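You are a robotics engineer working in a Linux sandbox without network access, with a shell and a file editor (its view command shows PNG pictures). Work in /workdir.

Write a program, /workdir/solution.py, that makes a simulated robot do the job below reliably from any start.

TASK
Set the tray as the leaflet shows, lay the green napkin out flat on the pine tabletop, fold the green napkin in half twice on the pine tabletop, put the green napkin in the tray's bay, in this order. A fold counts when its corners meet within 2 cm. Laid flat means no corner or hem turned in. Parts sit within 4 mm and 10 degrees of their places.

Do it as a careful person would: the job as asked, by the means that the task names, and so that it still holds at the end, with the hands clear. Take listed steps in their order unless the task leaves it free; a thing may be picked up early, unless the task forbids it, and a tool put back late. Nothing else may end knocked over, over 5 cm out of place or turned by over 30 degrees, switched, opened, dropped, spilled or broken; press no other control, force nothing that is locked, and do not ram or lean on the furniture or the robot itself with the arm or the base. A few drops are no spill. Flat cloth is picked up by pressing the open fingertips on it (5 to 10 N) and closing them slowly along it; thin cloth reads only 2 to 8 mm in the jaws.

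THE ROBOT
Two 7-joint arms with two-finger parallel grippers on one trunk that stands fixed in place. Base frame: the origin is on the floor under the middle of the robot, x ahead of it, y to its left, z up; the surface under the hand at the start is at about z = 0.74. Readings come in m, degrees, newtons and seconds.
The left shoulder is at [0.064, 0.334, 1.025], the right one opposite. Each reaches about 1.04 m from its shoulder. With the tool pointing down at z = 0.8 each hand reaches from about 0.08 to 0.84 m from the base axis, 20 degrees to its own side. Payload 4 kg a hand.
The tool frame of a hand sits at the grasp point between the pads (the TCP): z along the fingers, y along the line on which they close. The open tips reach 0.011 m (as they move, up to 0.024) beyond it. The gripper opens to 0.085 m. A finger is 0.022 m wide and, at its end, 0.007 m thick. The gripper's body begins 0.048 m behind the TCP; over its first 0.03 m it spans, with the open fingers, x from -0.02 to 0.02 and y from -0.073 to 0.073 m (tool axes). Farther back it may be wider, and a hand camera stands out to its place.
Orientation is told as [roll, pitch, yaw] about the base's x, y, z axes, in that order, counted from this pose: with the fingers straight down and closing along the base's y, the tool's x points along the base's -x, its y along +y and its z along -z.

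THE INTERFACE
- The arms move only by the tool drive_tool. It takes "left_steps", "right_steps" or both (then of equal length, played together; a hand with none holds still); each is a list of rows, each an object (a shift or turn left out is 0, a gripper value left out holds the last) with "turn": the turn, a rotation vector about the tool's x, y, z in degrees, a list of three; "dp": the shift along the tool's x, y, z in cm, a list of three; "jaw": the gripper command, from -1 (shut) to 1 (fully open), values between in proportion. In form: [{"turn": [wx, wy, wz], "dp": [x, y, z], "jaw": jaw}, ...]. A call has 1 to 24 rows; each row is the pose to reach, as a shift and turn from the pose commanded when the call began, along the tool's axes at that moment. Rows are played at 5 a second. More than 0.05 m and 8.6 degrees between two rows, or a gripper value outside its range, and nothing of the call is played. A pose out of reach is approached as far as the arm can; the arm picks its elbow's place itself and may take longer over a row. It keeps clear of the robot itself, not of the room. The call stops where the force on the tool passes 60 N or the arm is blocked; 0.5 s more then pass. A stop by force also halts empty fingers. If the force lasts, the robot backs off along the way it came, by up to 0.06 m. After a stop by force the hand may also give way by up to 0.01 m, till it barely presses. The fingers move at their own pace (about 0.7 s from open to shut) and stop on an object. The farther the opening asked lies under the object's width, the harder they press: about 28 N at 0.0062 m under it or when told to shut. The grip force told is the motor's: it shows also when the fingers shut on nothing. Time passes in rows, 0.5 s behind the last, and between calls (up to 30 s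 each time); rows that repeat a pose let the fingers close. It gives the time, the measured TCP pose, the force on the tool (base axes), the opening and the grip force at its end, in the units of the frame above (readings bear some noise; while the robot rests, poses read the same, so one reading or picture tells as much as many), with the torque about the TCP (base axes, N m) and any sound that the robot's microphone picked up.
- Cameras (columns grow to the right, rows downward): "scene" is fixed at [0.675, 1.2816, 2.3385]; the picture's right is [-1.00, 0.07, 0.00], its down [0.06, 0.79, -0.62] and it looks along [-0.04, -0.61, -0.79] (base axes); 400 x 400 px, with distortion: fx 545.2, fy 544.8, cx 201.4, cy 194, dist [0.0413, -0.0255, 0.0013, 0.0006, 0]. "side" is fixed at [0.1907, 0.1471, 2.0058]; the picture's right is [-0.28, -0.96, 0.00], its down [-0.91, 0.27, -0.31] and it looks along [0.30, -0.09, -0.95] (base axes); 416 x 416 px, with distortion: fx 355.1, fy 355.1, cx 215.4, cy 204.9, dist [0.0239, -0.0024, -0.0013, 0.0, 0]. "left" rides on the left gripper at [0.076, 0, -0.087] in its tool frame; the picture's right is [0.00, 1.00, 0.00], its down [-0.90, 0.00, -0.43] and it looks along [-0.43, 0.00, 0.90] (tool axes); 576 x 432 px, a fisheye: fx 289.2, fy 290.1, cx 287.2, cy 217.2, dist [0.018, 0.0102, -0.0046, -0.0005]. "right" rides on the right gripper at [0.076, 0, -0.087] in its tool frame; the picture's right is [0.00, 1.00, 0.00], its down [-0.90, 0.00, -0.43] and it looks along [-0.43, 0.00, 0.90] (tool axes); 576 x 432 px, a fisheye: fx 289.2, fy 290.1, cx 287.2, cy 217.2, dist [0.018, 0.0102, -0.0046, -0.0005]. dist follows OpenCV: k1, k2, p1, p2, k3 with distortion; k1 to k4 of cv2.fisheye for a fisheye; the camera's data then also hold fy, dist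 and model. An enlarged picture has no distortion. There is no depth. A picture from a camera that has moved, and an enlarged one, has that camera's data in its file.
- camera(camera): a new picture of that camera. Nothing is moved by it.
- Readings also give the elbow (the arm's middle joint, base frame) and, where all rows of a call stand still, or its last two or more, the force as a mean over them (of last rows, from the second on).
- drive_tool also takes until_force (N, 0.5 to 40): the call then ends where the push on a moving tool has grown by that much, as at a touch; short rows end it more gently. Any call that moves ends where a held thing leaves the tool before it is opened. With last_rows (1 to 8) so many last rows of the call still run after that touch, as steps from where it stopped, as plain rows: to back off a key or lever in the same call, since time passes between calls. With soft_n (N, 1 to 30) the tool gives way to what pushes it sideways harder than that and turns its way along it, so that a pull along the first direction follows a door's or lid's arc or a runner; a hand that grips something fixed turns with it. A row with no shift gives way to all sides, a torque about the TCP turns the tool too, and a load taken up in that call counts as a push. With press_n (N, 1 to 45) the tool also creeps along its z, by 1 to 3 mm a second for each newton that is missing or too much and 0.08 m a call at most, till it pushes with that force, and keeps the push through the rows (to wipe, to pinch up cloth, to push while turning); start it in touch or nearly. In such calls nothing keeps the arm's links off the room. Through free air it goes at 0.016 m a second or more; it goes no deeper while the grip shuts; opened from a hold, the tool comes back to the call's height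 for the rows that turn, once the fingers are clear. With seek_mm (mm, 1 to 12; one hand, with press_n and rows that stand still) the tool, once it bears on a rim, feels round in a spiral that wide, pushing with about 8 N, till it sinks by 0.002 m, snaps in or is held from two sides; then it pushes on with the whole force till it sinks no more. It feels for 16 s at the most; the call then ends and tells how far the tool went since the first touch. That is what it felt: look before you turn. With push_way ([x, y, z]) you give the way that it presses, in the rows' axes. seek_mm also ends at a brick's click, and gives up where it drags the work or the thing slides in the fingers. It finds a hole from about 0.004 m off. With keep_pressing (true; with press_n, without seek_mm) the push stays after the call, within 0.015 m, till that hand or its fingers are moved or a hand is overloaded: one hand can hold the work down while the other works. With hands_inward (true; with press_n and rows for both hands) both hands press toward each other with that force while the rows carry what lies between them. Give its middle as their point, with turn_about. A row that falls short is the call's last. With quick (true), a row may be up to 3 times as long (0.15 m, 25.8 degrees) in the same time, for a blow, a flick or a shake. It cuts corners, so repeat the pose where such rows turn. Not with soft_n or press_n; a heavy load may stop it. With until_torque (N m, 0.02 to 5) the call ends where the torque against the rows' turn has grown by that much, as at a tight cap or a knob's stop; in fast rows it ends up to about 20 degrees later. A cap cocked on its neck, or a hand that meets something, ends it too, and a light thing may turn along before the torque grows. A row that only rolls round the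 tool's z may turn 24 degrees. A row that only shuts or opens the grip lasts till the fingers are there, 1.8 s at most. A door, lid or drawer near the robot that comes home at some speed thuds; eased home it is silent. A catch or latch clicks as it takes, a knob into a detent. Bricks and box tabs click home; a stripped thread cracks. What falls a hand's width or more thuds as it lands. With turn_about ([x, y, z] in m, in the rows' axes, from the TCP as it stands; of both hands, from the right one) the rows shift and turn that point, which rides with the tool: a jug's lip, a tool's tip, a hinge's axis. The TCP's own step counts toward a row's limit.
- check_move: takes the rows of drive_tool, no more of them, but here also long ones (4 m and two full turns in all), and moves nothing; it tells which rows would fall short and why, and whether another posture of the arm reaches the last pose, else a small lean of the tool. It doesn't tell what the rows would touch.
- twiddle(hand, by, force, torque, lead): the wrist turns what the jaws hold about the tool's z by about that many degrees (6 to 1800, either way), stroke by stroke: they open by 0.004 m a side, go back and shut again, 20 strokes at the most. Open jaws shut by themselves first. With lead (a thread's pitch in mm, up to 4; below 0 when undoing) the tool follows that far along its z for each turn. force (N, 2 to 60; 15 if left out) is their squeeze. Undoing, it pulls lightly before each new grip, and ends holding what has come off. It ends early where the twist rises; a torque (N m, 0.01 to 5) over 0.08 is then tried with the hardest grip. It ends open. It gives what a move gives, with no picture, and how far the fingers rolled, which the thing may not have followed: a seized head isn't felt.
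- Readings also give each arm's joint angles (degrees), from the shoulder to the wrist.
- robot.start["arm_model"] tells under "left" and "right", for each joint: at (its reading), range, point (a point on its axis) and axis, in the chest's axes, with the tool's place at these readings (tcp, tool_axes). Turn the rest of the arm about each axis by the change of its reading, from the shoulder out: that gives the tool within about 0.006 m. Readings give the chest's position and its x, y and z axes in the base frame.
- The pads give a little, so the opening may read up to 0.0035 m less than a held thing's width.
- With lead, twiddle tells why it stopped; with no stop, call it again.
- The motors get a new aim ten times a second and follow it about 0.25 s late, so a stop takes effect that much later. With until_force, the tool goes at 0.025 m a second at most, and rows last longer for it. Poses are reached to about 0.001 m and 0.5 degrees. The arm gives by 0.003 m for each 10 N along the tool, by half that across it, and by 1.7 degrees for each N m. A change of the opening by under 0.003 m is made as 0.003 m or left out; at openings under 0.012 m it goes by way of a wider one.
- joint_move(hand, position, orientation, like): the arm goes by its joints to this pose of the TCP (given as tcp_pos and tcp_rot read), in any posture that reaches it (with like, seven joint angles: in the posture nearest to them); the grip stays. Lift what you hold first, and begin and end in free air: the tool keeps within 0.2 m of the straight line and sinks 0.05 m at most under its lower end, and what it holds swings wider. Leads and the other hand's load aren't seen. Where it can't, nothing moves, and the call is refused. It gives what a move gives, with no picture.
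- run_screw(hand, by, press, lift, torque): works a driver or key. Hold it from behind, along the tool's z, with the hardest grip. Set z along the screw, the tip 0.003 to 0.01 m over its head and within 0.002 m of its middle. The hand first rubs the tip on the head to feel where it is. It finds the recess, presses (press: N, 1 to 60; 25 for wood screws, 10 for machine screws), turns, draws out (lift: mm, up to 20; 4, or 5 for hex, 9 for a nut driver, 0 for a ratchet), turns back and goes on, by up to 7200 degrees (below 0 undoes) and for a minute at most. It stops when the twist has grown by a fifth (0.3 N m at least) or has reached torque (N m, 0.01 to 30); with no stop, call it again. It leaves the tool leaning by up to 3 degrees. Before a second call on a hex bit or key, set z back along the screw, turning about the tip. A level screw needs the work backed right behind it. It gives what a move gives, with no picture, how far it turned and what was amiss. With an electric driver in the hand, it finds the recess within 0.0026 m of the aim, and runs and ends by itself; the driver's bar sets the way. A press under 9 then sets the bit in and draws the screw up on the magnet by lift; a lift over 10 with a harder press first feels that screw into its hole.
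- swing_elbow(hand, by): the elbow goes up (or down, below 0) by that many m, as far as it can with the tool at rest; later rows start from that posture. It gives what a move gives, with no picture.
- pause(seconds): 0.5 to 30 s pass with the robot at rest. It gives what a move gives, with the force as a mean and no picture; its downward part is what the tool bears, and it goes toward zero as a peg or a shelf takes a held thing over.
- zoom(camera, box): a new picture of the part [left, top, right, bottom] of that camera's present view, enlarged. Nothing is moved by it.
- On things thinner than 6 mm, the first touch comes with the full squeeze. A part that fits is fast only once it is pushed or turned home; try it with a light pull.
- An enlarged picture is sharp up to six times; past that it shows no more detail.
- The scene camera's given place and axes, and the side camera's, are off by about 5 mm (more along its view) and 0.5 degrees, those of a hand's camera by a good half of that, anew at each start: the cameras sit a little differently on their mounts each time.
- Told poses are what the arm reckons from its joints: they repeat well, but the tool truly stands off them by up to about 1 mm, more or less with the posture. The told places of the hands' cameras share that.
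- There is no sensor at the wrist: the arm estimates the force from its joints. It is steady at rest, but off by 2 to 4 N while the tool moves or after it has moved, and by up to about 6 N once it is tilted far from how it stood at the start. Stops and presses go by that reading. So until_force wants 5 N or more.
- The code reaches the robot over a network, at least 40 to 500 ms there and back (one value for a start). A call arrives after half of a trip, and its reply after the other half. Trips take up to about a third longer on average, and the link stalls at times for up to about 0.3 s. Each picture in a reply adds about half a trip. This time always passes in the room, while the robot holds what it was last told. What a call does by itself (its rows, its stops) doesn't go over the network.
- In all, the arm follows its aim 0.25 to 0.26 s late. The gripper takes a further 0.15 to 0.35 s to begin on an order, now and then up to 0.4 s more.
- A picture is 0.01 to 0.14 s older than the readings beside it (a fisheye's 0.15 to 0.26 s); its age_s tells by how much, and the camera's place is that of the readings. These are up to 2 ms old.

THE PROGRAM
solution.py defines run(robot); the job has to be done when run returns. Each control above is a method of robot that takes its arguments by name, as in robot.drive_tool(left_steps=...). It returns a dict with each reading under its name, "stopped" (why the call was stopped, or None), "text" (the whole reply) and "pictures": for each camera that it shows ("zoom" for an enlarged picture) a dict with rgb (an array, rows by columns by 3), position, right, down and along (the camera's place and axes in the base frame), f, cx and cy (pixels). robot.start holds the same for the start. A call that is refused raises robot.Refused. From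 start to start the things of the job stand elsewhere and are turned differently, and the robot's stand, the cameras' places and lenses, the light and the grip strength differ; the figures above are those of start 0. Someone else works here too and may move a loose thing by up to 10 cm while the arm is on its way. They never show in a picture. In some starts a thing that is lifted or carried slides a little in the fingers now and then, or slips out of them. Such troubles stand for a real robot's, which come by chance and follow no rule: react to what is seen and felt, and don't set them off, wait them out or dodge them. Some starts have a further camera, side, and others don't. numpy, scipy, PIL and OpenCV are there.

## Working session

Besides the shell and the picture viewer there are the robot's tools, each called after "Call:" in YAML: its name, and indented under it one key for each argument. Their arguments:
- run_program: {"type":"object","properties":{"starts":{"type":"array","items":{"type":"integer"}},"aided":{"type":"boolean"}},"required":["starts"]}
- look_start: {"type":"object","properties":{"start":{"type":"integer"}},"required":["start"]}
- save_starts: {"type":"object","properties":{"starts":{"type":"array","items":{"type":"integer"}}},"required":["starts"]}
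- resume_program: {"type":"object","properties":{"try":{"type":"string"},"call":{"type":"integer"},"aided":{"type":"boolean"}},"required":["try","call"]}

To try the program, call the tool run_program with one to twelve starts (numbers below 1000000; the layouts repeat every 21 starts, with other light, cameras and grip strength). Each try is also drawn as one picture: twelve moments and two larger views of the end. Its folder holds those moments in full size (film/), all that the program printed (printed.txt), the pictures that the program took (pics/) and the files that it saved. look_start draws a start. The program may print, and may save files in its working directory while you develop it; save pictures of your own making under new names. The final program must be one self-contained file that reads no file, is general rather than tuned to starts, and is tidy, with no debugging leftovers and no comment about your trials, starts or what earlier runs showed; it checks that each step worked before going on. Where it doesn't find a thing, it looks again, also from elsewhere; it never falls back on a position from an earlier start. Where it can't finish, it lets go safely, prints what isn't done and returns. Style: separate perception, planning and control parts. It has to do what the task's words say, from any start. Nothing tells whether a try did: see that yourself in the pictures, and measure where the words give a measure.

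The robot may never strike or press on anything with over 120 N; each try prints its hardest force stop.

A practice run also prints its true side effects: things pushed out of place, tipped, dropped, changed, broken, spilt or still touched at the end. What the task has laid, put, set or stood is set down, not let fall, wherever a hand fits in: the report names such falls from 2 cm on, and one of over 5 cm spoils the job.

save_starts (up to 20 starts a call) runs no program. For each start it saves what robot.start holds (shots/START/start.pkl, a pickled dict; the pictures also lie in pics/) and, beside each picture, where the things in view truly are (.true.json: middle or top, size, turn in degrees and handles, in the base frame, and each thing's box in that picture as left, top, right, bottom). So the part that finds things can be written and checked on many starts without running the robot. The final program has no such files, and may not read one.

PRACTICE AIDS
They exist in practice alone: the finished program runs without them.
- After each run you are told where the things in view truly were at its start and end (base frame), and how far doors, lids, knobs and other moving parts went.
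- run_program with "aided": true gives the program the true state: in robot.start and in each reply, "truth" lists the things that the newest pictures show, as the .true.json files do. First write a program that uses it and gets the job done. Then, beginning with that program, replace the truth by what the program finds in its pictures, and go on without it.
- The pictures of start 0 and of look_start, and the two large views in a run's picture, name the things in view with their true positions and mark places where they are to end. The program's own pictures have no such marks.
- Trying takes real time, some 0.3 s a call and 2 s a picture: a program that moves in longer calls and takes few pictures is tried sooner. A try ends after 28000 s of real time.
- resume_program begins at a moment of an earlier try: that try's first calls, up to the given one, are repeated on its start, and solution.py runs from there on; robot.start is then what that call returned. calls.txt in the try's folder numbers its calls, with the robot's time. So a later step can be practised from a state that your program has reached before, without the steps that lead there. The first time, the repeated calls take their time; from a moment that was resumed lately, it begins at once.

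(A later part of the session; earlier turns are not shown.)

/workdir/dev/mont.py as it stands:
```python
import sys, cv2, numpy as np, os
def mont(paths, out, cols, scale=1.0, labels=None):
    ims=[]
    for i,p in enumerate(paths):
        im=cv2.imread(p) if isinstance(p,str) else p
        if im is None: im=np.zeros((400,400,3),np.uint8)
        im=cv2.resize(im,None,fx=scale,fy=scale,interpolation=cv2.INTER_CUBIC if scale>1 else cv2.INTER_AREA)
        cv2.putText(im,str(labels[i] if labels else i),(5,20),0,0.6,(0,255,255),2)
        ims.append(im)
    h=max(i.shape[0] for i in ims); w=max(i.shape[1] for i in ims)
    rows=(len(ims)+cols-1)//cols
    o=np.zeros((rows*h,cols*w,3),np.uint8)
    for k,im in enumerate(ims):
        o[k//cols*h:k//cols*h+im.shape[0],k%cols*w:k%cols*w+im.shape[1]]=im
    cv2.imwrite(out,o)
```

Call:
run_program:
  starts: [0]
  aided: true

```text
start 0: the program ran to its end; ended at 34 s after 29 calls; force stops 0; side effects: none; picture: runs/005_start0/film.png
truly, at the start (base frame, m): copper cup middle [0.554, -0.364, 0.76], turned -65.0 degrees; copper cup middle [0.787, -0.336, 0.76], turned 67.0 degrees; salt shaker middle [0.378, -0.364, 0.769], turned -26.0 degrees; pepper shaker middle [0.375, -0.511, 0.769], turned -60.0 degrees; mini white pumpkin middle [0.466, -0.447, 0.76], turned -93.0 degrees; mini orange pumpkin middle [0.438, -0.367, 0.761], turned -81.0 degrees; thanks card middle [0.695, -0.387, 0.776], turned -85.0 degrees; votive candle middle [0.484, -0.529, 0.774], turned 29.0 degrees; votive candle middle [0.536, -0.444, 0.774], turned 42.0 degrees; green napkin middle [0.523, 0.172, 0.74], its own corners [[0.335, 0.347, 0.741], [0.351, -0.006, 0.741], [0.702, 0.003, 0.741], [0.686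, 0.356, 0.741]], 100% lying open; pine tabletop top [0.64, 0.0, 0.74], turned -90.0 degrees; tray's bay top [0.484, -0.17, 0.748], turned -90.0 degrees; card block middle [0.695, -0.387, 0.748], turned -85.0 degrees; guest tray middle [0.545, -0.17, 0.753], turned -90.0 degrees
truly, at the end (base frame, m): copper cup middle [0.554, -0.364, 0.76], turned -65.0 degrees; copper cup middle [0.787, -0.336, 0.76], turned 67.0 degrees; salt shaker middle [0.378, -0.364, 0.769], turned -26.0 degrees; pepper shaker middle [0.375, -0.511, 0.769], turned -60.0 degrees; mini white pumpkin middle [0.466, -0.447, 0.76], turned -93.0 degrees; mini orange pumpkin middle [0.438, -0.367, 0.761], turned -81.0 degrees; thanks card middle [0.695, -0.387, 0.776], turned -85.0 degrees; votive candle middle [0.484, -0.529, 0.774], turned 29.0 degrees; votive candle middle [0.536, -0.444, 0.774], turned 42.0 degrees; green napkin middle [0.523, 0.172, 0.74], its own corners [[0.335, 0.347, 0.741], [0.351, -0.006, 0.741], [0.702, 0.003, 0.741], [0.686, 0.356, 0.741]], 100% lying open; pine tabletop top [0.64, 0.0, 0.74], turned -90.0 degrees; tray's bay top [0.484, -0.17, 0.748], turned -90.0 degrees; tray leaflet middle [0.849, -0.05, 0.873], turned -90.0 degrees; guest tray middle [0.545, -0.17, 0.753], turned -90.0 degrees; card block middle [0.695, -0.387, 0.748], turned -85.0 degrees
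time: 9.8
left_tcp_pos: [0.3998, 0.3997, 1.1003]
left_tcp_rot: [0.0, 0.0, 0.0]
left_force: [-1.1, 1.0, 2.3]
left_wrist_torque: [-0.24, 0.23, 0.0]
left_finger_gap: 0.0852
left_grasp_force: 0.1
left_joint angles: [-69.4, 15.3, -73.5, 90.1, 14.7, 85.6, 175.3]
left_elbow: [0.0879, 0.4319, 1.4321]
right_tcp_pos: [0.5001, -0.3001, 1.0498]
right_tcp_rot: [-0.2, 0.0, -180.0]
right_force: [-0.6, 0.1, 1.8]
right_wrist_torque: [-0.08, -0.06, -0.12]
right_finger_gap: 0.0852
right_grasp_force: 0.1
right_joint angles: [12.9, 18.5, 13.2, 83.7, -4.5, 78.3, 0.6]
right_elbow: [0.1932, -0.305, 1.4229]
right joints allow a turn about the tool's z of: [230.0, -190.0]
chest position: [-0.0001, -0.0001, 1.0246]
chest axes: [[1.0, 0.0, 0.0], [0.0, 1.0, 0.0001], [0.0, -0.0001, 1.0]]
[0.6035, -0.1698, 0.9391] [-0.3, 25.2, 179.8] [32.1, 26.4, 15.8, 99.9, 1.8, 30.6, -20.9] None
[0.4537, -0.1695, 0.9893] [-0.1, 25.7, -180.0] [51.2, 5.7, 21.9, 118.4, 18.0, 35.0, -42.6] None
[0.407, -0.3664, 0.8681] [-0.2, 25.4, -180.0] [-26.0, 13.7, -18.5, 143.3, -9.2, -1.4, 18.3] None
[0.4356, -0.4467, 0.8685] [-0.3, 25.4, -180.0] [-51.0, 20.4, -30.7, 134.4, -1.6, 4.6, 25.7] None
[0.3838, -0.3981, 0.8694] [-0.2, 25.4, 179.9] [-49.6, 13.9, -34.3, 145.1, -4.6, -1.0, 22.3] None
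[0.56, -0.3973, 0.8683] [-0.2, 25.1, 180.0] [-16.5, 26.9, -7.7, 116.8, -5.3, 11.8, 15.4] None
[0.5422, -0.4781, 0.8687] [-0.2, 25.4, 180.0] [-36.7, 28.6, -18.1, 115.6, -4.7, 13.5, 26.9] None
[0.7007, -0.4206, 0.8777] [-0.1, 25.2, -180.0] [-13.4, 39.8, -5.1, 87.9, -2.6, 27.7, 12.2] None
time: 30.9
left_tcp_pos: [0.4001, 0.3999, 1.1004]
left_tcp_rot: [0.1, -0.1, 0.0]
left_force: [1.3, 1.7, 1.8]
left_wrist_torque: [-0.36, 0.48, 0.06]
left_finger_gap: 0.0852
left_grasp_force: 0.1
left_joint angles: [-69.3, 15.3, -73.5, 90.1, 14.7, 85.5, 175.3]
left_elbow: [0.0879, 0.4319, 1.4321]
right_tcp_pos: [0.7693, -0.2034, 0.9224]
right_tcp_rot: [0.2, -34.4, -0.3]
right_force: [-1.3, 0.3, -0.4]
right_wrist_torque: [-0.13, -0.23, -0.13]
right_finger_gap: 0.0852
right_grasp_force: 0.0
right_joint angles: [34.0, 45.5, 38.4, 80.4, -39.3, 30.6, -164.4]
right_elbow: [0.315, -0.1659, 1.317]
right joints allow a turn about the tool's z of: [30.0, -360.0]
chest position: [-0.0001, 0.0, 1.0246]
chest axes: [[1.0, 0.0, 0.0], [0.0, 1.0, 0.0], [0.0, 0.0, 1.0]]
```

```bash
cd /workdir; d=$(ls -d runs/* | tail -1); echo $d; python3 -c "
import cv2,glob
import sys; sys.path.insert(0,'dev')
from mont import mont
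fs=sorted(glob.glob('$d/pics/*zoom.png')); print(fs)
ims=[cv2.imread(f) for f in fs]
ims[8:]=[i[::-1,::-1].copy() for i in ims[8:]]
mont(ims,'dev/a.png',4,0.85)
"
```

```text
runs/005_start0
['runs/005_start0/pics/006_zoom.png', 'runs/005_start0/pics/010_zoom.png', 'runs/005_start0/pics/012_zoom.png', 'runs/005_start0/pics/014_zoom.png', 'runs/005_start0/pics/016_zoom.png', 'runs/005_start0/pics/019_zoom.png', 'runs/005_start0/pics/021_zoom.png', 'runs/005_start0/pics/023_zoom.png', 'runs/005_start0/pics/030_zoom.png', 'runs/005_start0/pics/031_zoom.png', 'runs/005_start0/pics/034_zoom.png']
```

View /workdir/dev/a.png

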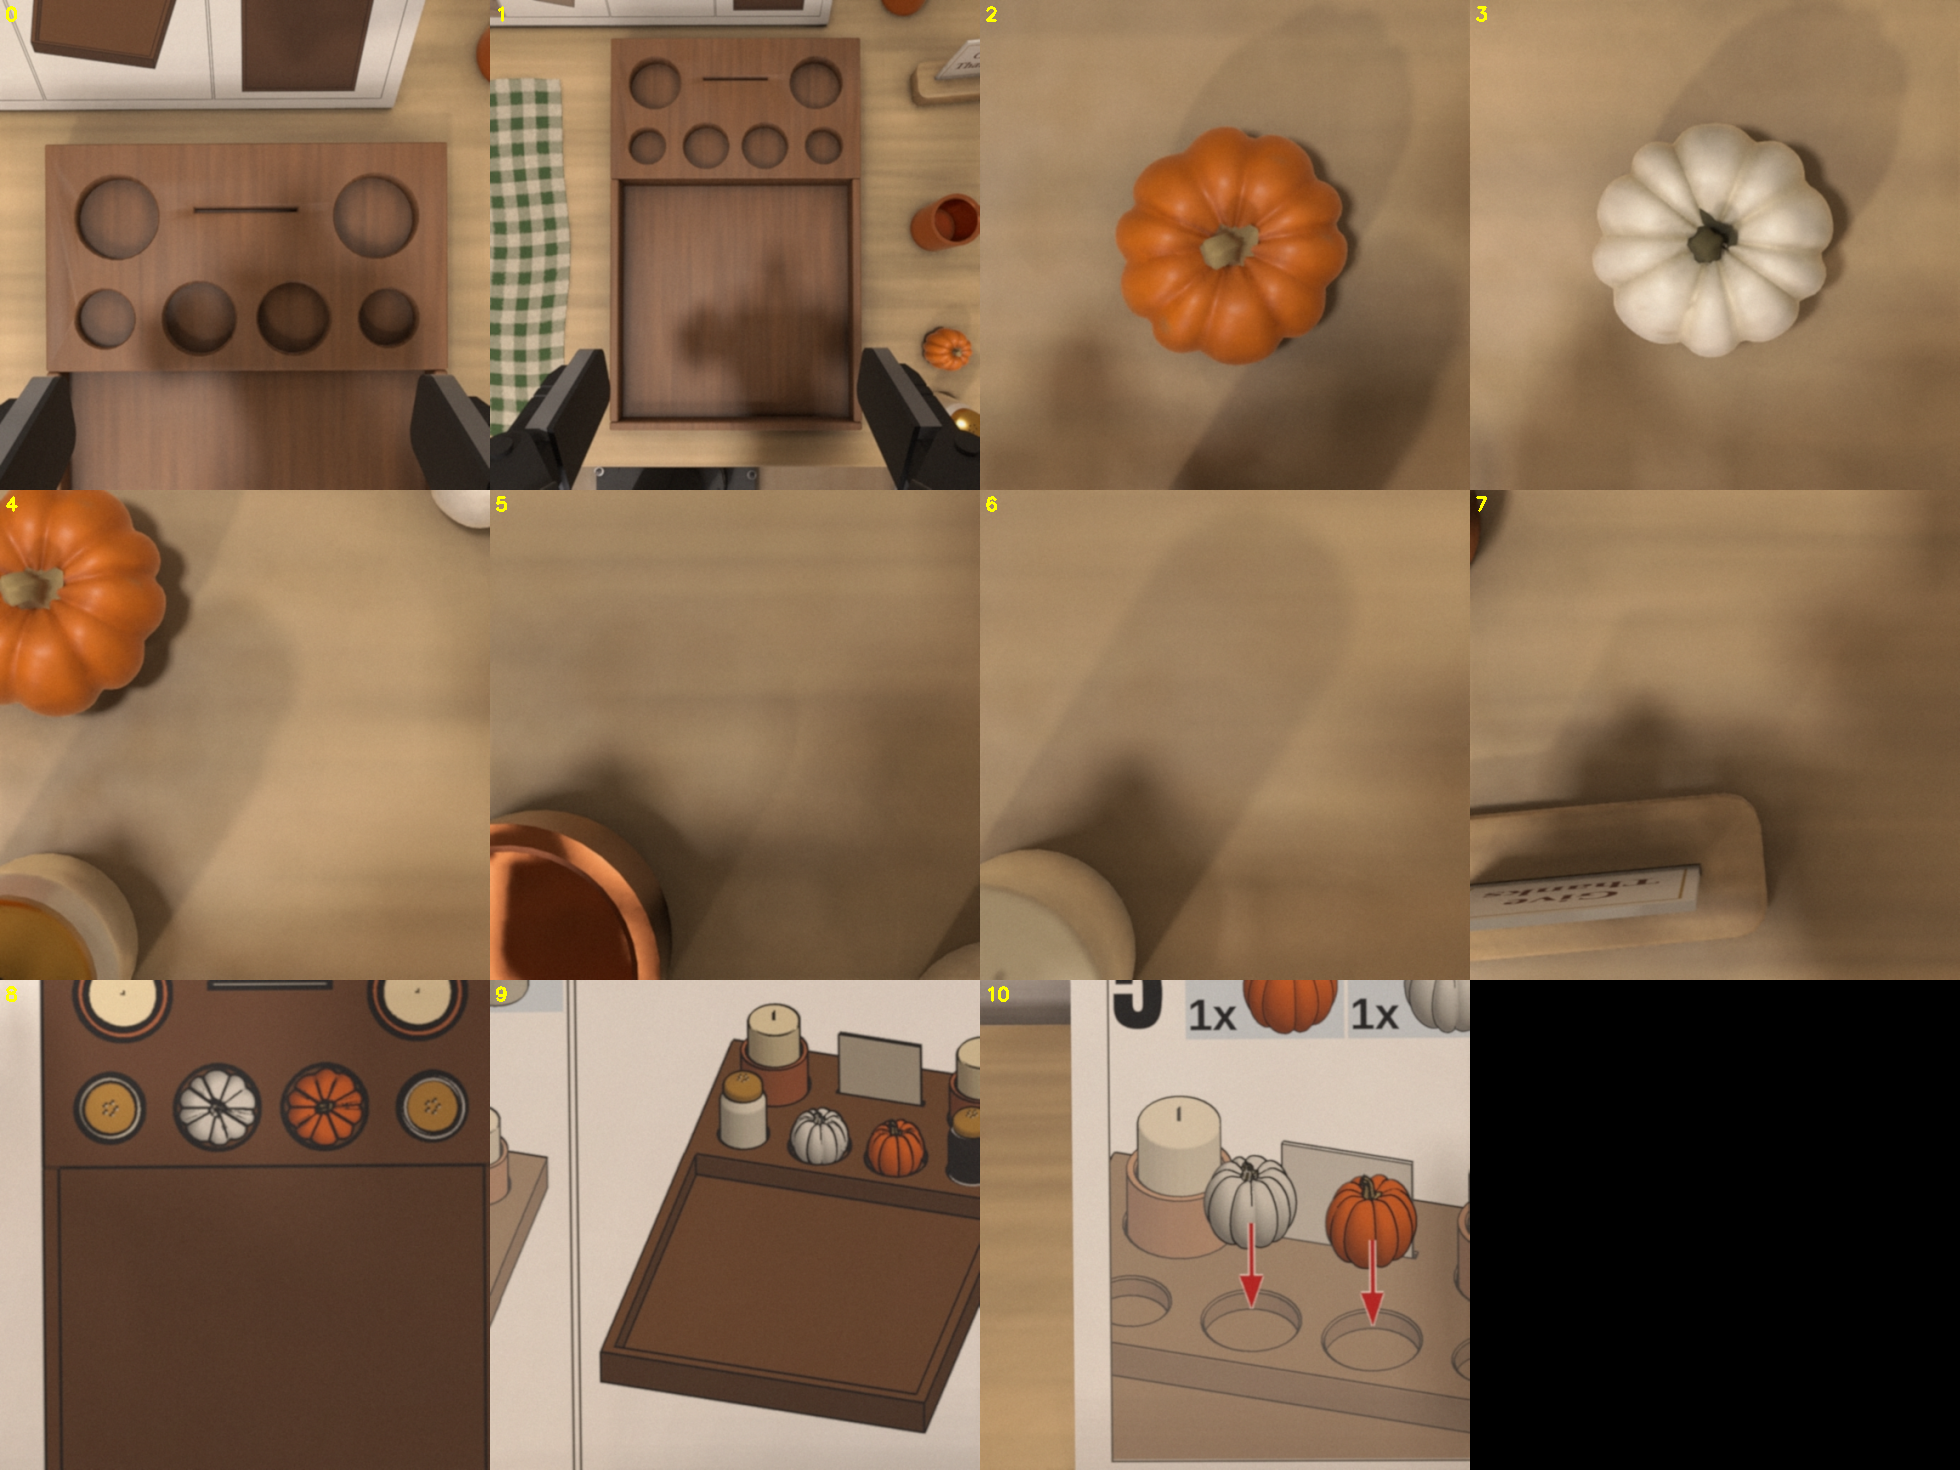

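```bash
cd /workdir; cat > dev/base.py <<'E'
import numpy as np, cv2, pickle, os
from scipy.spatial.transform import Rotation as Rot
np.set_printoptions(precision=4, suppress=True, linewidth=200)
R0 = np.diag([-1., 1., -1.])
CAM = np.array([0.076, 0, -0.087])
def rpy(r): return Rot.from_euler('xyz', r, degrees=True).as_matrix() @ R0
def ori(yaw, tilt=0.0, roll=0.0):
    return Rot.from_euler('z', yaw, degrees=True).as_matrix() @ R0 @ Rot.from_euler('y', tilt, degrees=True).as_matrix() @ Rot.from_euler('x', roll, degrees=True).as_matrix()
class Ctl:
    def __init__(s, robot):
        s.r = robot; s.last = robot.start; s.p = {}; s.R = {}; s.jaw = {'left': 1, 'right': 1}
        s.sync('left'); s.sync('right')
    def sync(s, h): s.p[h] = np.array(s.last[h+'_tcp_pos']); s.R[h] = rpy(s.last[h+'_tcp_rot'])
    def play(s, paths, **kw):
        n = len(next(iter(paths.values())))
        for a in range(0, n, 24):
            args = {}
            for h, path in paths.items():
                rows = []
                for p, R, j in path[a:a+24]:
                    row = dict(dp=list(100*s.R[h].T@(np.array(p)-s.p[h])), turn=list(Rot.from_matrix(s.R[h].T@R).as_rotvec(degrees=True)))
                    if j is not None: row['jaw'] = float(j); s.jaw[h] = j
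                    rows.append(row)
                args[h+'_steps'] = rows
            s.last = s.r.drive_tool(**args, **kw)
            for h, path in paths.items():
                p, R, j = path[a:a+24][-1]; s.p[h] = np.array(p, float); s.R[h] = R
                if s.last['stopped'] or kw.get('press_n') or np.linalg.norm(s.p[h]-s.last[h+'_tcp_pos']) > 0.005:
                    if not kw: print('short', h, s.p[h], s.last[h+'_tcp_pos'], s.last['stopped'], s.last['text'][:200])
                    s.sync(h)
            if s.last['stopped']: break
        return s.last
    def line(s, h, p, R, n, jaw=None):
        w = Rot.from_matrix(s.R[h].T @ R).as_rotvec()
        return [(s.p[h]+(np.array(p)-s.p[h])*k/n, s.R[h]@Rot.from_rotvec(w*k/n).as_matrix(), jaw) for k in range(1, n+1)]
    def moves(s, goals, jaw=None, step=0.04, **kw):
        n = 1
        goals = {h: (s.p[h] if p is None else np.array(p, float), s.R[h] if R is None else R) for h, (p, R) in goals.items()}
        for h, (p, R) in goals.items():
            n = int(max(n, np.ceil(np.linalg.norm(p-s.p[h])/step), np.ceil(np.degrees(Rot.from_matrix(s.R[h].T@R).magnitude())/7)))
        return s.play({h: s.line(h, p, R, n, jaw) for h, (p, R) in goals.items()}, **kw)
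    def move(s, h, p=None, R=None, **kw): return s.moves({h: (p, R)}, **kw)
    def state(s, h, tag=''):
        r = s.last; print(tag, h, 't', r['time'], r[h+'_tcp_pos'], r[h+'_tcp_rot'], 'F', r[h+'_force'], 'gap', r[h+'_finger_gap'], r[h+'_grasp_force'], r['stopped'])
    def zoom(s, cam, P, half_m):
        """zoom on world point P, half width in m"""
        if cam in ('left', 'right'):
            R = rpy(s.last[cam+'_tcp_rot']); pos = np.array(s.last[cam+'_tcp_pos']) + R@CAM
            ax = R @ np.array([[0, 1, 0], [-0.9026, 0, -0.4304], [-0.4304, 0, 0.9026]]).T
        else:
            pic = s.r.start['pictures'][cam] if 'pictures' in s.r.start and cam in s.r.start['pictures'] else None
            if pic is None: s.pic0 = pic = getattr(s, 'pic0', None) or s.r.camera(camera=cam)['pictures'][cam]
            pos = pic['position']; ax = np.c_[pic['right'], pic['down'], pic['along']]
        x, y, z = (np.array(P)-pos) @ ax; d = np.linalg.norm([x, y, z])
        if cam in ('left', 'right'):
            k = 289*np.arctan2(np.hypot(x, y), z)/np.hypot(x, y); u, v, f, W, H = 287+k*x, 217+k*y, 289, 576, 432
        else: f = pic['f']; u, v = pic['cx']+f*x/z, pic['cy']+f*y/z; H, W = pic['rgb'].shape[:2]
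        hw = min(f*half_m/d, H/2); u = np.clip(u, hw, W-hw); v = np.clip(v, hw, H-hw)
        return s.r.zoom(camera=cam, box=[u-hw, v-hw, u+hw, v+hw])
def nap(r):
    for o in r.get('truth', []):
        if o['name'] == 'green napkin': return o
def jawof(gap): return gap/0.085*2-1
def startno():
    import re
    m = re.search(r'start(\d+)', os.getcwd()); return int(m.group(1)) if m else -1
E
cat dev/base.py > solution.py; cat >> solution.py <<'E'
def run(robot):
    c = Ctl(robot); print(os.getcwd())
    c.moves({'left': ([0.45, 0.3, 1.0], ori(90)), 'right': ([0.42,-0.1,1.0], ori(90))})
    C = np.array(nap(robot.start)['own_corners']); print(C)
    # observer
    c.move('right', [0.50, 0.06, 0.87], ori(90, -20))
    P = C[1] + [0.15, 0, 0]
    P = np.array([0.52, 0.35, 0.741])
    def shot(tag):
        c.state('left', tag); r = c.zoom('right', c.p['left']*[1,1,0]+[0,0,0.77], 0.09); n = nap(r); print('   ', n and (n['own_corners'], n['top_z'], n['lies_open']))
    # pinch the middle of the left edge, closing along x (along the hem)
    for k, (p, yaw, gap) in enumerate([([0.52, 0.335], 90, 0.05), ([0.60, 0.345], 180, 0.05)]):
        c.move('left', [*p, 0.80], ori(yaw), jaw=jawof(gap)); 
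        c.move('left', [*p, 0.765]); c.move('left', [*p, 0.745], until_force=5, step=0.004); c.state('left', 'touch'); print(c.last['text'][:200])
        js = np.linspace(jawof(gap), -1, 10)
        c.play({'left': [(c.p['left'], c.R['left'], j) for j in [js[0]]*3+list(js)+[-1]*3]}, press_n=7); shot('closed')
        c.move('left', [*p, 0.80], step=0.01); shot('lift')
        c.move('left', [*p, 0.86], step=0.02); shot('lift2')
        c.zoom('scene', [0.52, 0.2, 0.78], 0.3)
        c.move('left', [*p, 0.77], step=0.02); 
        c.move('left', jaw=jawof(gap)); c.move('left', [*p, 0.86], step=0.02); shot('released')
        c.zoom('scene', [0.52, 0.2, 0.78], 0.3)
E
cat > dev/show.py <<'E'
import sys,glob,cv2; sys.path.insert(0,'/workdir/dev')
from mont import mont
import os
# usage: show.py dirglob cols size [slice]
ds=sorted(glob.glob('/workdir/runs/'+sys.argv[1])); cols=int(sys.argv[2]); size=int(sys.argv[3])
ims=[];lab=[]
for d in ds:
    fs=[f for f in sorted(glob.glob(d+'/pics/*.png'),key=lambda f:int(os.path.basename(f).split('_')[0])) if '/000_' not in f]
    if len(sys.argv)>4:
        a=sys.argv[4]
        fs=eval('fs['+a+']') if ':' in a else [fs[int(k)] for k in a.split(',') if int(k)<len(fs)]
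    for f in fs:
        im=cv2.imread(f)
        import json; j=json.load(open(f[:-4]+'.json'))
        if j['down'][2]>0.2: im=im[::-1,::-1].copy()
        s=size/max(im.shape[:2]); ims.append(cv2.resize(im,None,fx=s,fy=s,interpolation=cv2.INTER_AREA)); lab.append(d.split('start')[-1]+':'+os.path.basename(f)[:3])
mont(ims,'/workdir/dev/a.png',cols,labels=lab)
E
```

```text
(no output)
```

Call:
run_program:
  starts: [0]
  aided: true

```text
start 0: the program ran to its end; ended at 39 s after 32 calls; force stops 0; side effects: none; picture: runs/006_start0/film.png
truly, at the start (base frame, m): copper cup middle [0.554, -0.364, 0.76], turned -65.0 degrees; copper cup middle [0.787, -0.336, 0.76], turned 67.0 degrees; salt shaker middle [0.378, -0.364, 0.769], turned -26.0 degrees; pepper shaker middle [0.375, -0.511, 0.769], turned -60.0 degrees; mini white pumpkin middle [0.466, -0.447, 0.76], turned -93.0 degrees; mini orange pumpkin middle [0.438, -0.367, 0.761], turned -81.0 degrees; thanks card middle [0.695, -0.387, 0.776], turned -85.0 degrees; votive candle middle [0.484, -0.529, 0.774], turned 29.0 degrees; votive candle middle [0.536, -0.444, 0.774], turned 42.0 degrees; green napkin middle [0.523, 0.172, 0.74], its own corners [[0.335, 0.347, 0.741], [0.351, -0.006, 0.741], [0.702, 0.003, 0.741], [0.686, 0.356, 0.741]], 100% lying open; pine tabletop top [0.64, 0.0, 0.74], turned -90.0 degrees; tray's bay top [0.484, -0.17, 0.748], turned -90.0 degrees; card block middle [0.695, -0.387, 0.748], turned -85.0 degrees; guest tray middle [0.545, -0.17, 0.753], turned -90.0 degrees
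truly, at the end (base frame, m): copper cup middle [0.554, -0.364, 0.76], turned -65.0 degrees; copper cup middle [0.787, -0.336, 0.76], turned 67.0 degrees; salt shaker middle [0.378, -0.364, 0.769], turned -26.0 degrees; pepper shaker middle [0.375, -0.511, 0.769], turned -60.0 degrees; mini white pumpkin middle [0.466, -0.447, 0.76], turned -93.0 degrees; mini orange pumpkin middle [0.438, -0.367, 0.761], turned -81.0 degrees; thanks card middle [0.695, -0.387, 0.776], turned -85.0 degrees; votive candle middle [0.484, -0.529, 0.774], turned 29.0 degrees; votive candle middle [0.536, -0.444, 0.774], turned 42.0 degrees; green napkin middle [0.517, 0.216, 0.745], its own corners [[0.375, 0.39, 0.741], [0.374, 0.036, 0.741], [0.711, 0.109, 0.741], [0.591, 0.367, 0.742]], 77% lying open; pine tabletop top [0.64, 0.0, 0.74], turned -90.0 degrees; tray's bay top [0.484, -0.17, 0.748], turned -90.0 degrees; guest tray middle [0.545, -0.17, 0.753], turned -90.0 degrees; tray leaflet middle [0.849, -0.05, 0.873], turned -90.0 degrees
in row 3 (left hand): the force on the tool changed by as much as was asked; the commanded pose now lies on the row's line, as far along as the tool got
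time: 8.6
left_tcp_pos: [0.5203, 0.3351, 0.7623]
left_tcp_rot: [-0.2, 0.2, 89.9]
left_force: [-1.0, -0.4, 4.5]
left_wrist_torque: [0.15, 0.09, -0.01]
left_finger_gap: 0.0504
left_grasp_force: 0.3
left
closed left t 13.3 [0.5215, 0.3347, 0.7656] [0.0, 0.2, 90.0] F [-1.5, 0.6, 8.0] gap 0.002 27.9 None
    ([[0.354, 0.357, 0.741], [0.351, 0.004, 0.741], [0.701, 0.014, 0.741], [0.659, 0.365, 0.741]], 0.755, 0.97)
lift left t 14.7 [0.5187, 0.3353, 0.7972] [0.1, 0.2, 90.0] F [-0.6, 0.4, 1.6] gap 0.002 27.7 None
    ([[0.351, 0.359, 0.741], [0.352, 0.005, 0.741], [0.701, 0.022, 0.741], [0.647, 0.371, 0.741]], 0.784, 0.96)
lift2 left t 16.0 [0.5187, 0.3349, 0.857] [0.2, 0.1, 90.0] F [-0.6, 0.1, 0.7] gap 0.002 27.2 None
    ([[0.391, 0.392, 0.741], [0.353, 0.04, 0.741], [0.697, 0.052, 0.741], [0.59, 0.387, 0.741]], 0.844, 0.83)
released left t 20.6 [0.5182, 0.3348, 0.8572] [-0.1, 0.2, 90.0] F [-0.9, 1.8, 1.1] gap 0.05 0.1 None
    ([[0.383, 0.388, 0.741], [0.353, 0.039, 0.741], [0.698, 0.053, 0.741], [0.584, 0.386, 0.741]], 0.777, 0.83)
touch left t 25.7 [0.5989, 0.3453, 0.7624] [-0.2, 0.1, -179.9] F [-0.4, 2.0, 3.0] gap 0.05 0.0 stopped in row 3 (left hand): the force on the tool changed by as much as was asked; the commanded pose now lies on the row's line, as far along as the tool got
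time: 25.7
left_tcp_pos: [0.5989, 0.3453, 0.7624]
left_tcp_rot: [-0.2, 0.1, -179.9]
left_force: [-0.4, 2.0, 3.0]
left_wrist_torque: [-0.29, 0.25, 0.02]
left_finger_gap: 0.05
left_grasp_force: 0.0
left
closed left t 31.2 [0.6003, 0.3445, 0.7655] [0.0, 0.2, 179.8] F [0.9, 0.9, 7.4] gap 0.002 27.7 None
    ([[0.377, 0.39, 0.741], [0.362, 0.036, 0.741], [0.705, 0.074, 0.741], [0.582, 0.364, 0.741]], 0.778, 0.82)
lift left t 32.7 [0.5984, 0.3456, 0.7979] [0.0, 0.1, 179.8] F [0.0, 0.3, -0.1] gap 0.002 28.0 None
    ([[0.375, 0.39, 0.741], [0.364, 0.036, 0.741], [0.706, 0.081, 0.741], [0.581, 0.355, 0.756]], 0.789, 0.81)
lift2 left t 33.9 [0.5982, 0.3454, 0.8578] [0.0, 0.0, 179.8] F [-1.0, 1.3, 1.3] gap 0.002 27.8 None
    ([[0.375, 0.39, 0.741], [0.375, 0.036, 0.741], [0.711, 0.112, 0.741], [0.581, 0.356, 0.817]], 0.847, 0.77)
released left t 38.5 [0.5979, 0.3451, 0.8579] [0.0, 0.1, 179.8] F [-1.5, 1.6, 0.8] gap 0.0504 0.0 None
    ([[0.375, 0.39, 0.741], [0.374, 0.036, 0.741], [0.711, 0.109, 0.741], [0.591, 0.367, 0.742]], 0.776, 0.77)
```

```bash
cd /workdir; d=$(ls runs | tail -1); python3 dev/show.py $d 6 300
```

```text
(no output)
```

View /workdir/dev/a.png

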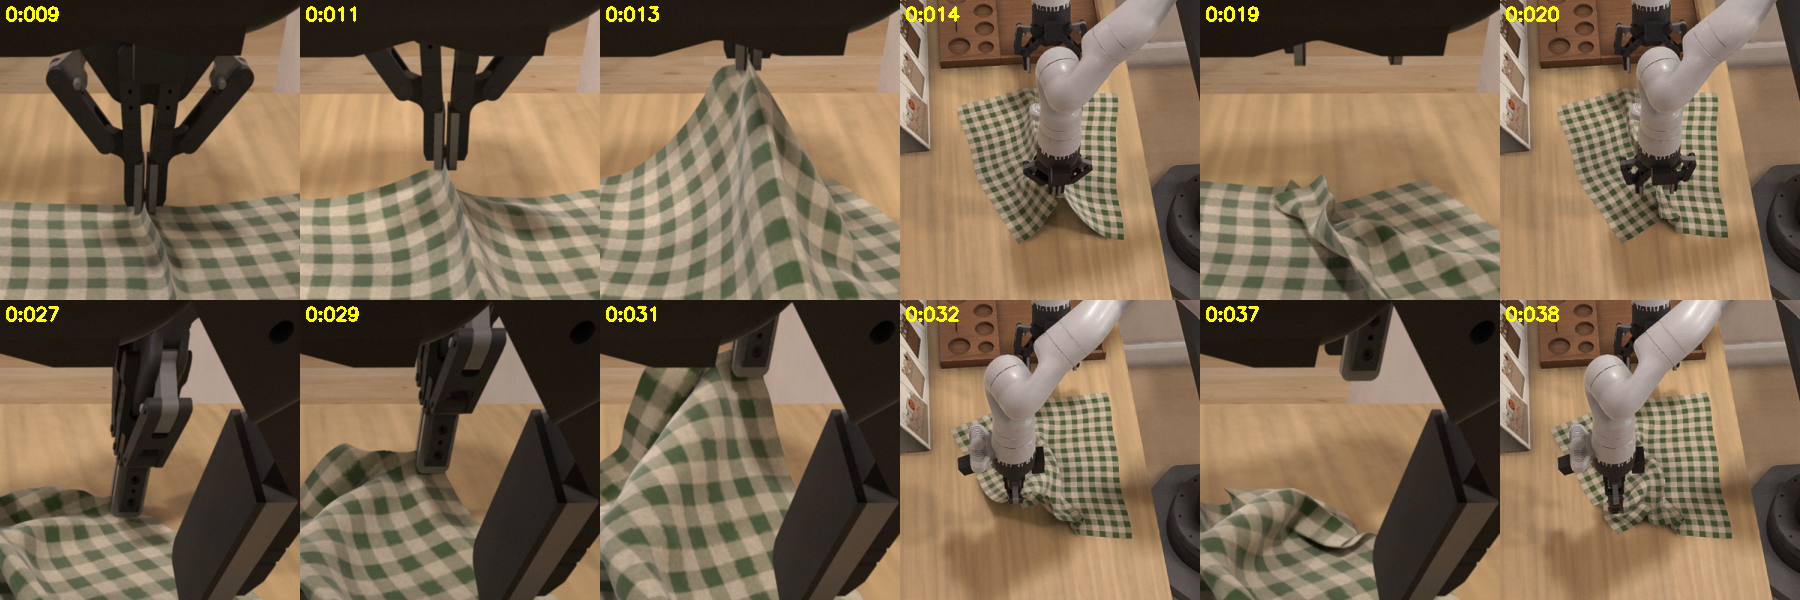

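```bash
cd /workdir; cat >> dev/base.py <<'E'
LOG = open('log.txt', 'a')
def log(*a): print(*a, file=LOG, flush=True)
def state(c, tag):
    r = c.last
    log(tag, 't', r['time'], *[f"{h[0]}:{r[h+'_tcp_pos']}{r[h+'_tcp_rot']} Fz {r[h+'_force'][2]} gap {r[h+'_finger_gap']}" for h in ('left', 'right')], (r['stopped'] or '')[:50])
def rot(axis, deg): return Rot.from_rotvec(np.array(axis, float)/np.linalg.norm(axis)*deg, degrees=True).as_matrix()
def tipz(gap): return np.interp(gap, [0, 0.02, 0.035, 0.05, 0.07, 0.085], [0.0245, 0.024, 0.0228, 0.0207, 0.016, 0.011])
def pinch(c, G, gap, press=7, z=0.741, n=8):
    """G: hand -> (xy, R)"""
    c.moves({h: (np.r_[p[:2], z+0.03]-R[:, 2]*tipz(gap), R) for h, (p, R) in G.items()}, jaw=jawof(gap))
    c.moves({h: (np.r_[p[:2], z+0.002]-R[:, 2]*tipz(gap), R) for h, (p, R) in G.items()}, step=0.015)
    js = np.linspace(jawof(gap), -1, n)
    c.play({h: [(c.p[h], c.R[h], j) for j in [js[0]]*4+list(js)+[-1]*2] for h in G}, press_n=press); state(c, 'pinched')
def shot(c, P, half, tag, cam='scene'):
    n = nap(c.zoom(cam, P, half)); log(tag, n and (n['own_corners'], n['top_z'], n['lies_open']))
    return n and np.array(n['own_corners'])
E
cat dev/base.py > solution.py; cat >> solution.py <<'E'
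def run(robot):
    c = Ctl(robot); v = startno()//21; log('variant', v)
    C = np.array(nap(robot.start)['own_corners']); log(C)
    nl, nr, fr, fl = C
    u = (nl+nr-fl-fr); u[2] = 0; u /= np.linalg.norm(u); w = np.array([u[1], -u[0], 0])  # w to the left
    a0 = np.degrees(np.arctan2(-u[1], -u[0]))
    #      yawoff gap  d     e     phi
    V = [(90, 0.03, 0.005, 0.015, 0), (90, 0.03, 0.005, 0.015, 35), (0, 0.03, 0.012, 0.005, 45), (45, 0.04, 0.008, 0.008, 30), (90, 0.04, 0.022, 0.015, 30), (0, 0.03, 0.012, 0.02, 45)]
    yo, gap, d, e, phi = V[v]
    Rs = {'left': ori(a0+180+yo), 'right': ori(a0+180-yo)}
    S = {'left': fl+u*d-w*e, 'right': fr+u*d+w*e}; E = {'left': nl-w*e, 'right': nr+w*e}
    c.moves({'left': ([0.5, 0.33, 1.0], ori(120)), 'right': ([0.5, -0.1, 1.0], ori(100))})
    c.moves({h: (S[h]+[-0.03, 0, 0.12], Rs[h]) for h in S})
    pinch(c, {h: (S[h], Rs[h]) for h in S}, gap)
    shot(c, S['left'], 0.12, 'pinched'); c.zoom('left', S['left'], 0.05)
    paths = {h: [] for h in S}; N = 22
    for k in range(1, N+1):
        s = k/N
        for h in S:
            R = rot(w, -phi*min(1, s*1.3)) @ Rs[h]
            z = 0.742 + 0.14*np.sin(np.pi*s)**0.9 + 0.010*s
            tip = S[h]*(1-s)+E[h]*s; tip[2] = z
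            paths[h].append((tip-R[:, 2]*0.024, R, None))
    c.play({h: p[:11] for h, p in paths.items()}); state(c, 'apex'); shot(c, C.mean(0)+[0,0,0.05], 0.28, 'apex')
    c.play({h: p[11:] for h, p in paths.items()}); state(c, 'end'); shot(c, E['left'], 0.12, 'end')
    c.moves({h: (None, None) for h in S}, jaw=jawof(0.025))
    c.moves({h: (c.p[h]+u*0.04+[0, 0, 0.04], None) for h in S}, step=0.015)
    c.moves({h: (c.p[h]+u*0.0+[0, 0, 0.15], Rs[h]) for h in S})
    C = shot(c, C.mean(0)+u*0.08, 0.24, 'released'); log('ERR', (C[3]-C[0]), (C[2]-C[1]))
    c.zoom('left', E['left'], 0.07)
E
```

```text
(no output)
```

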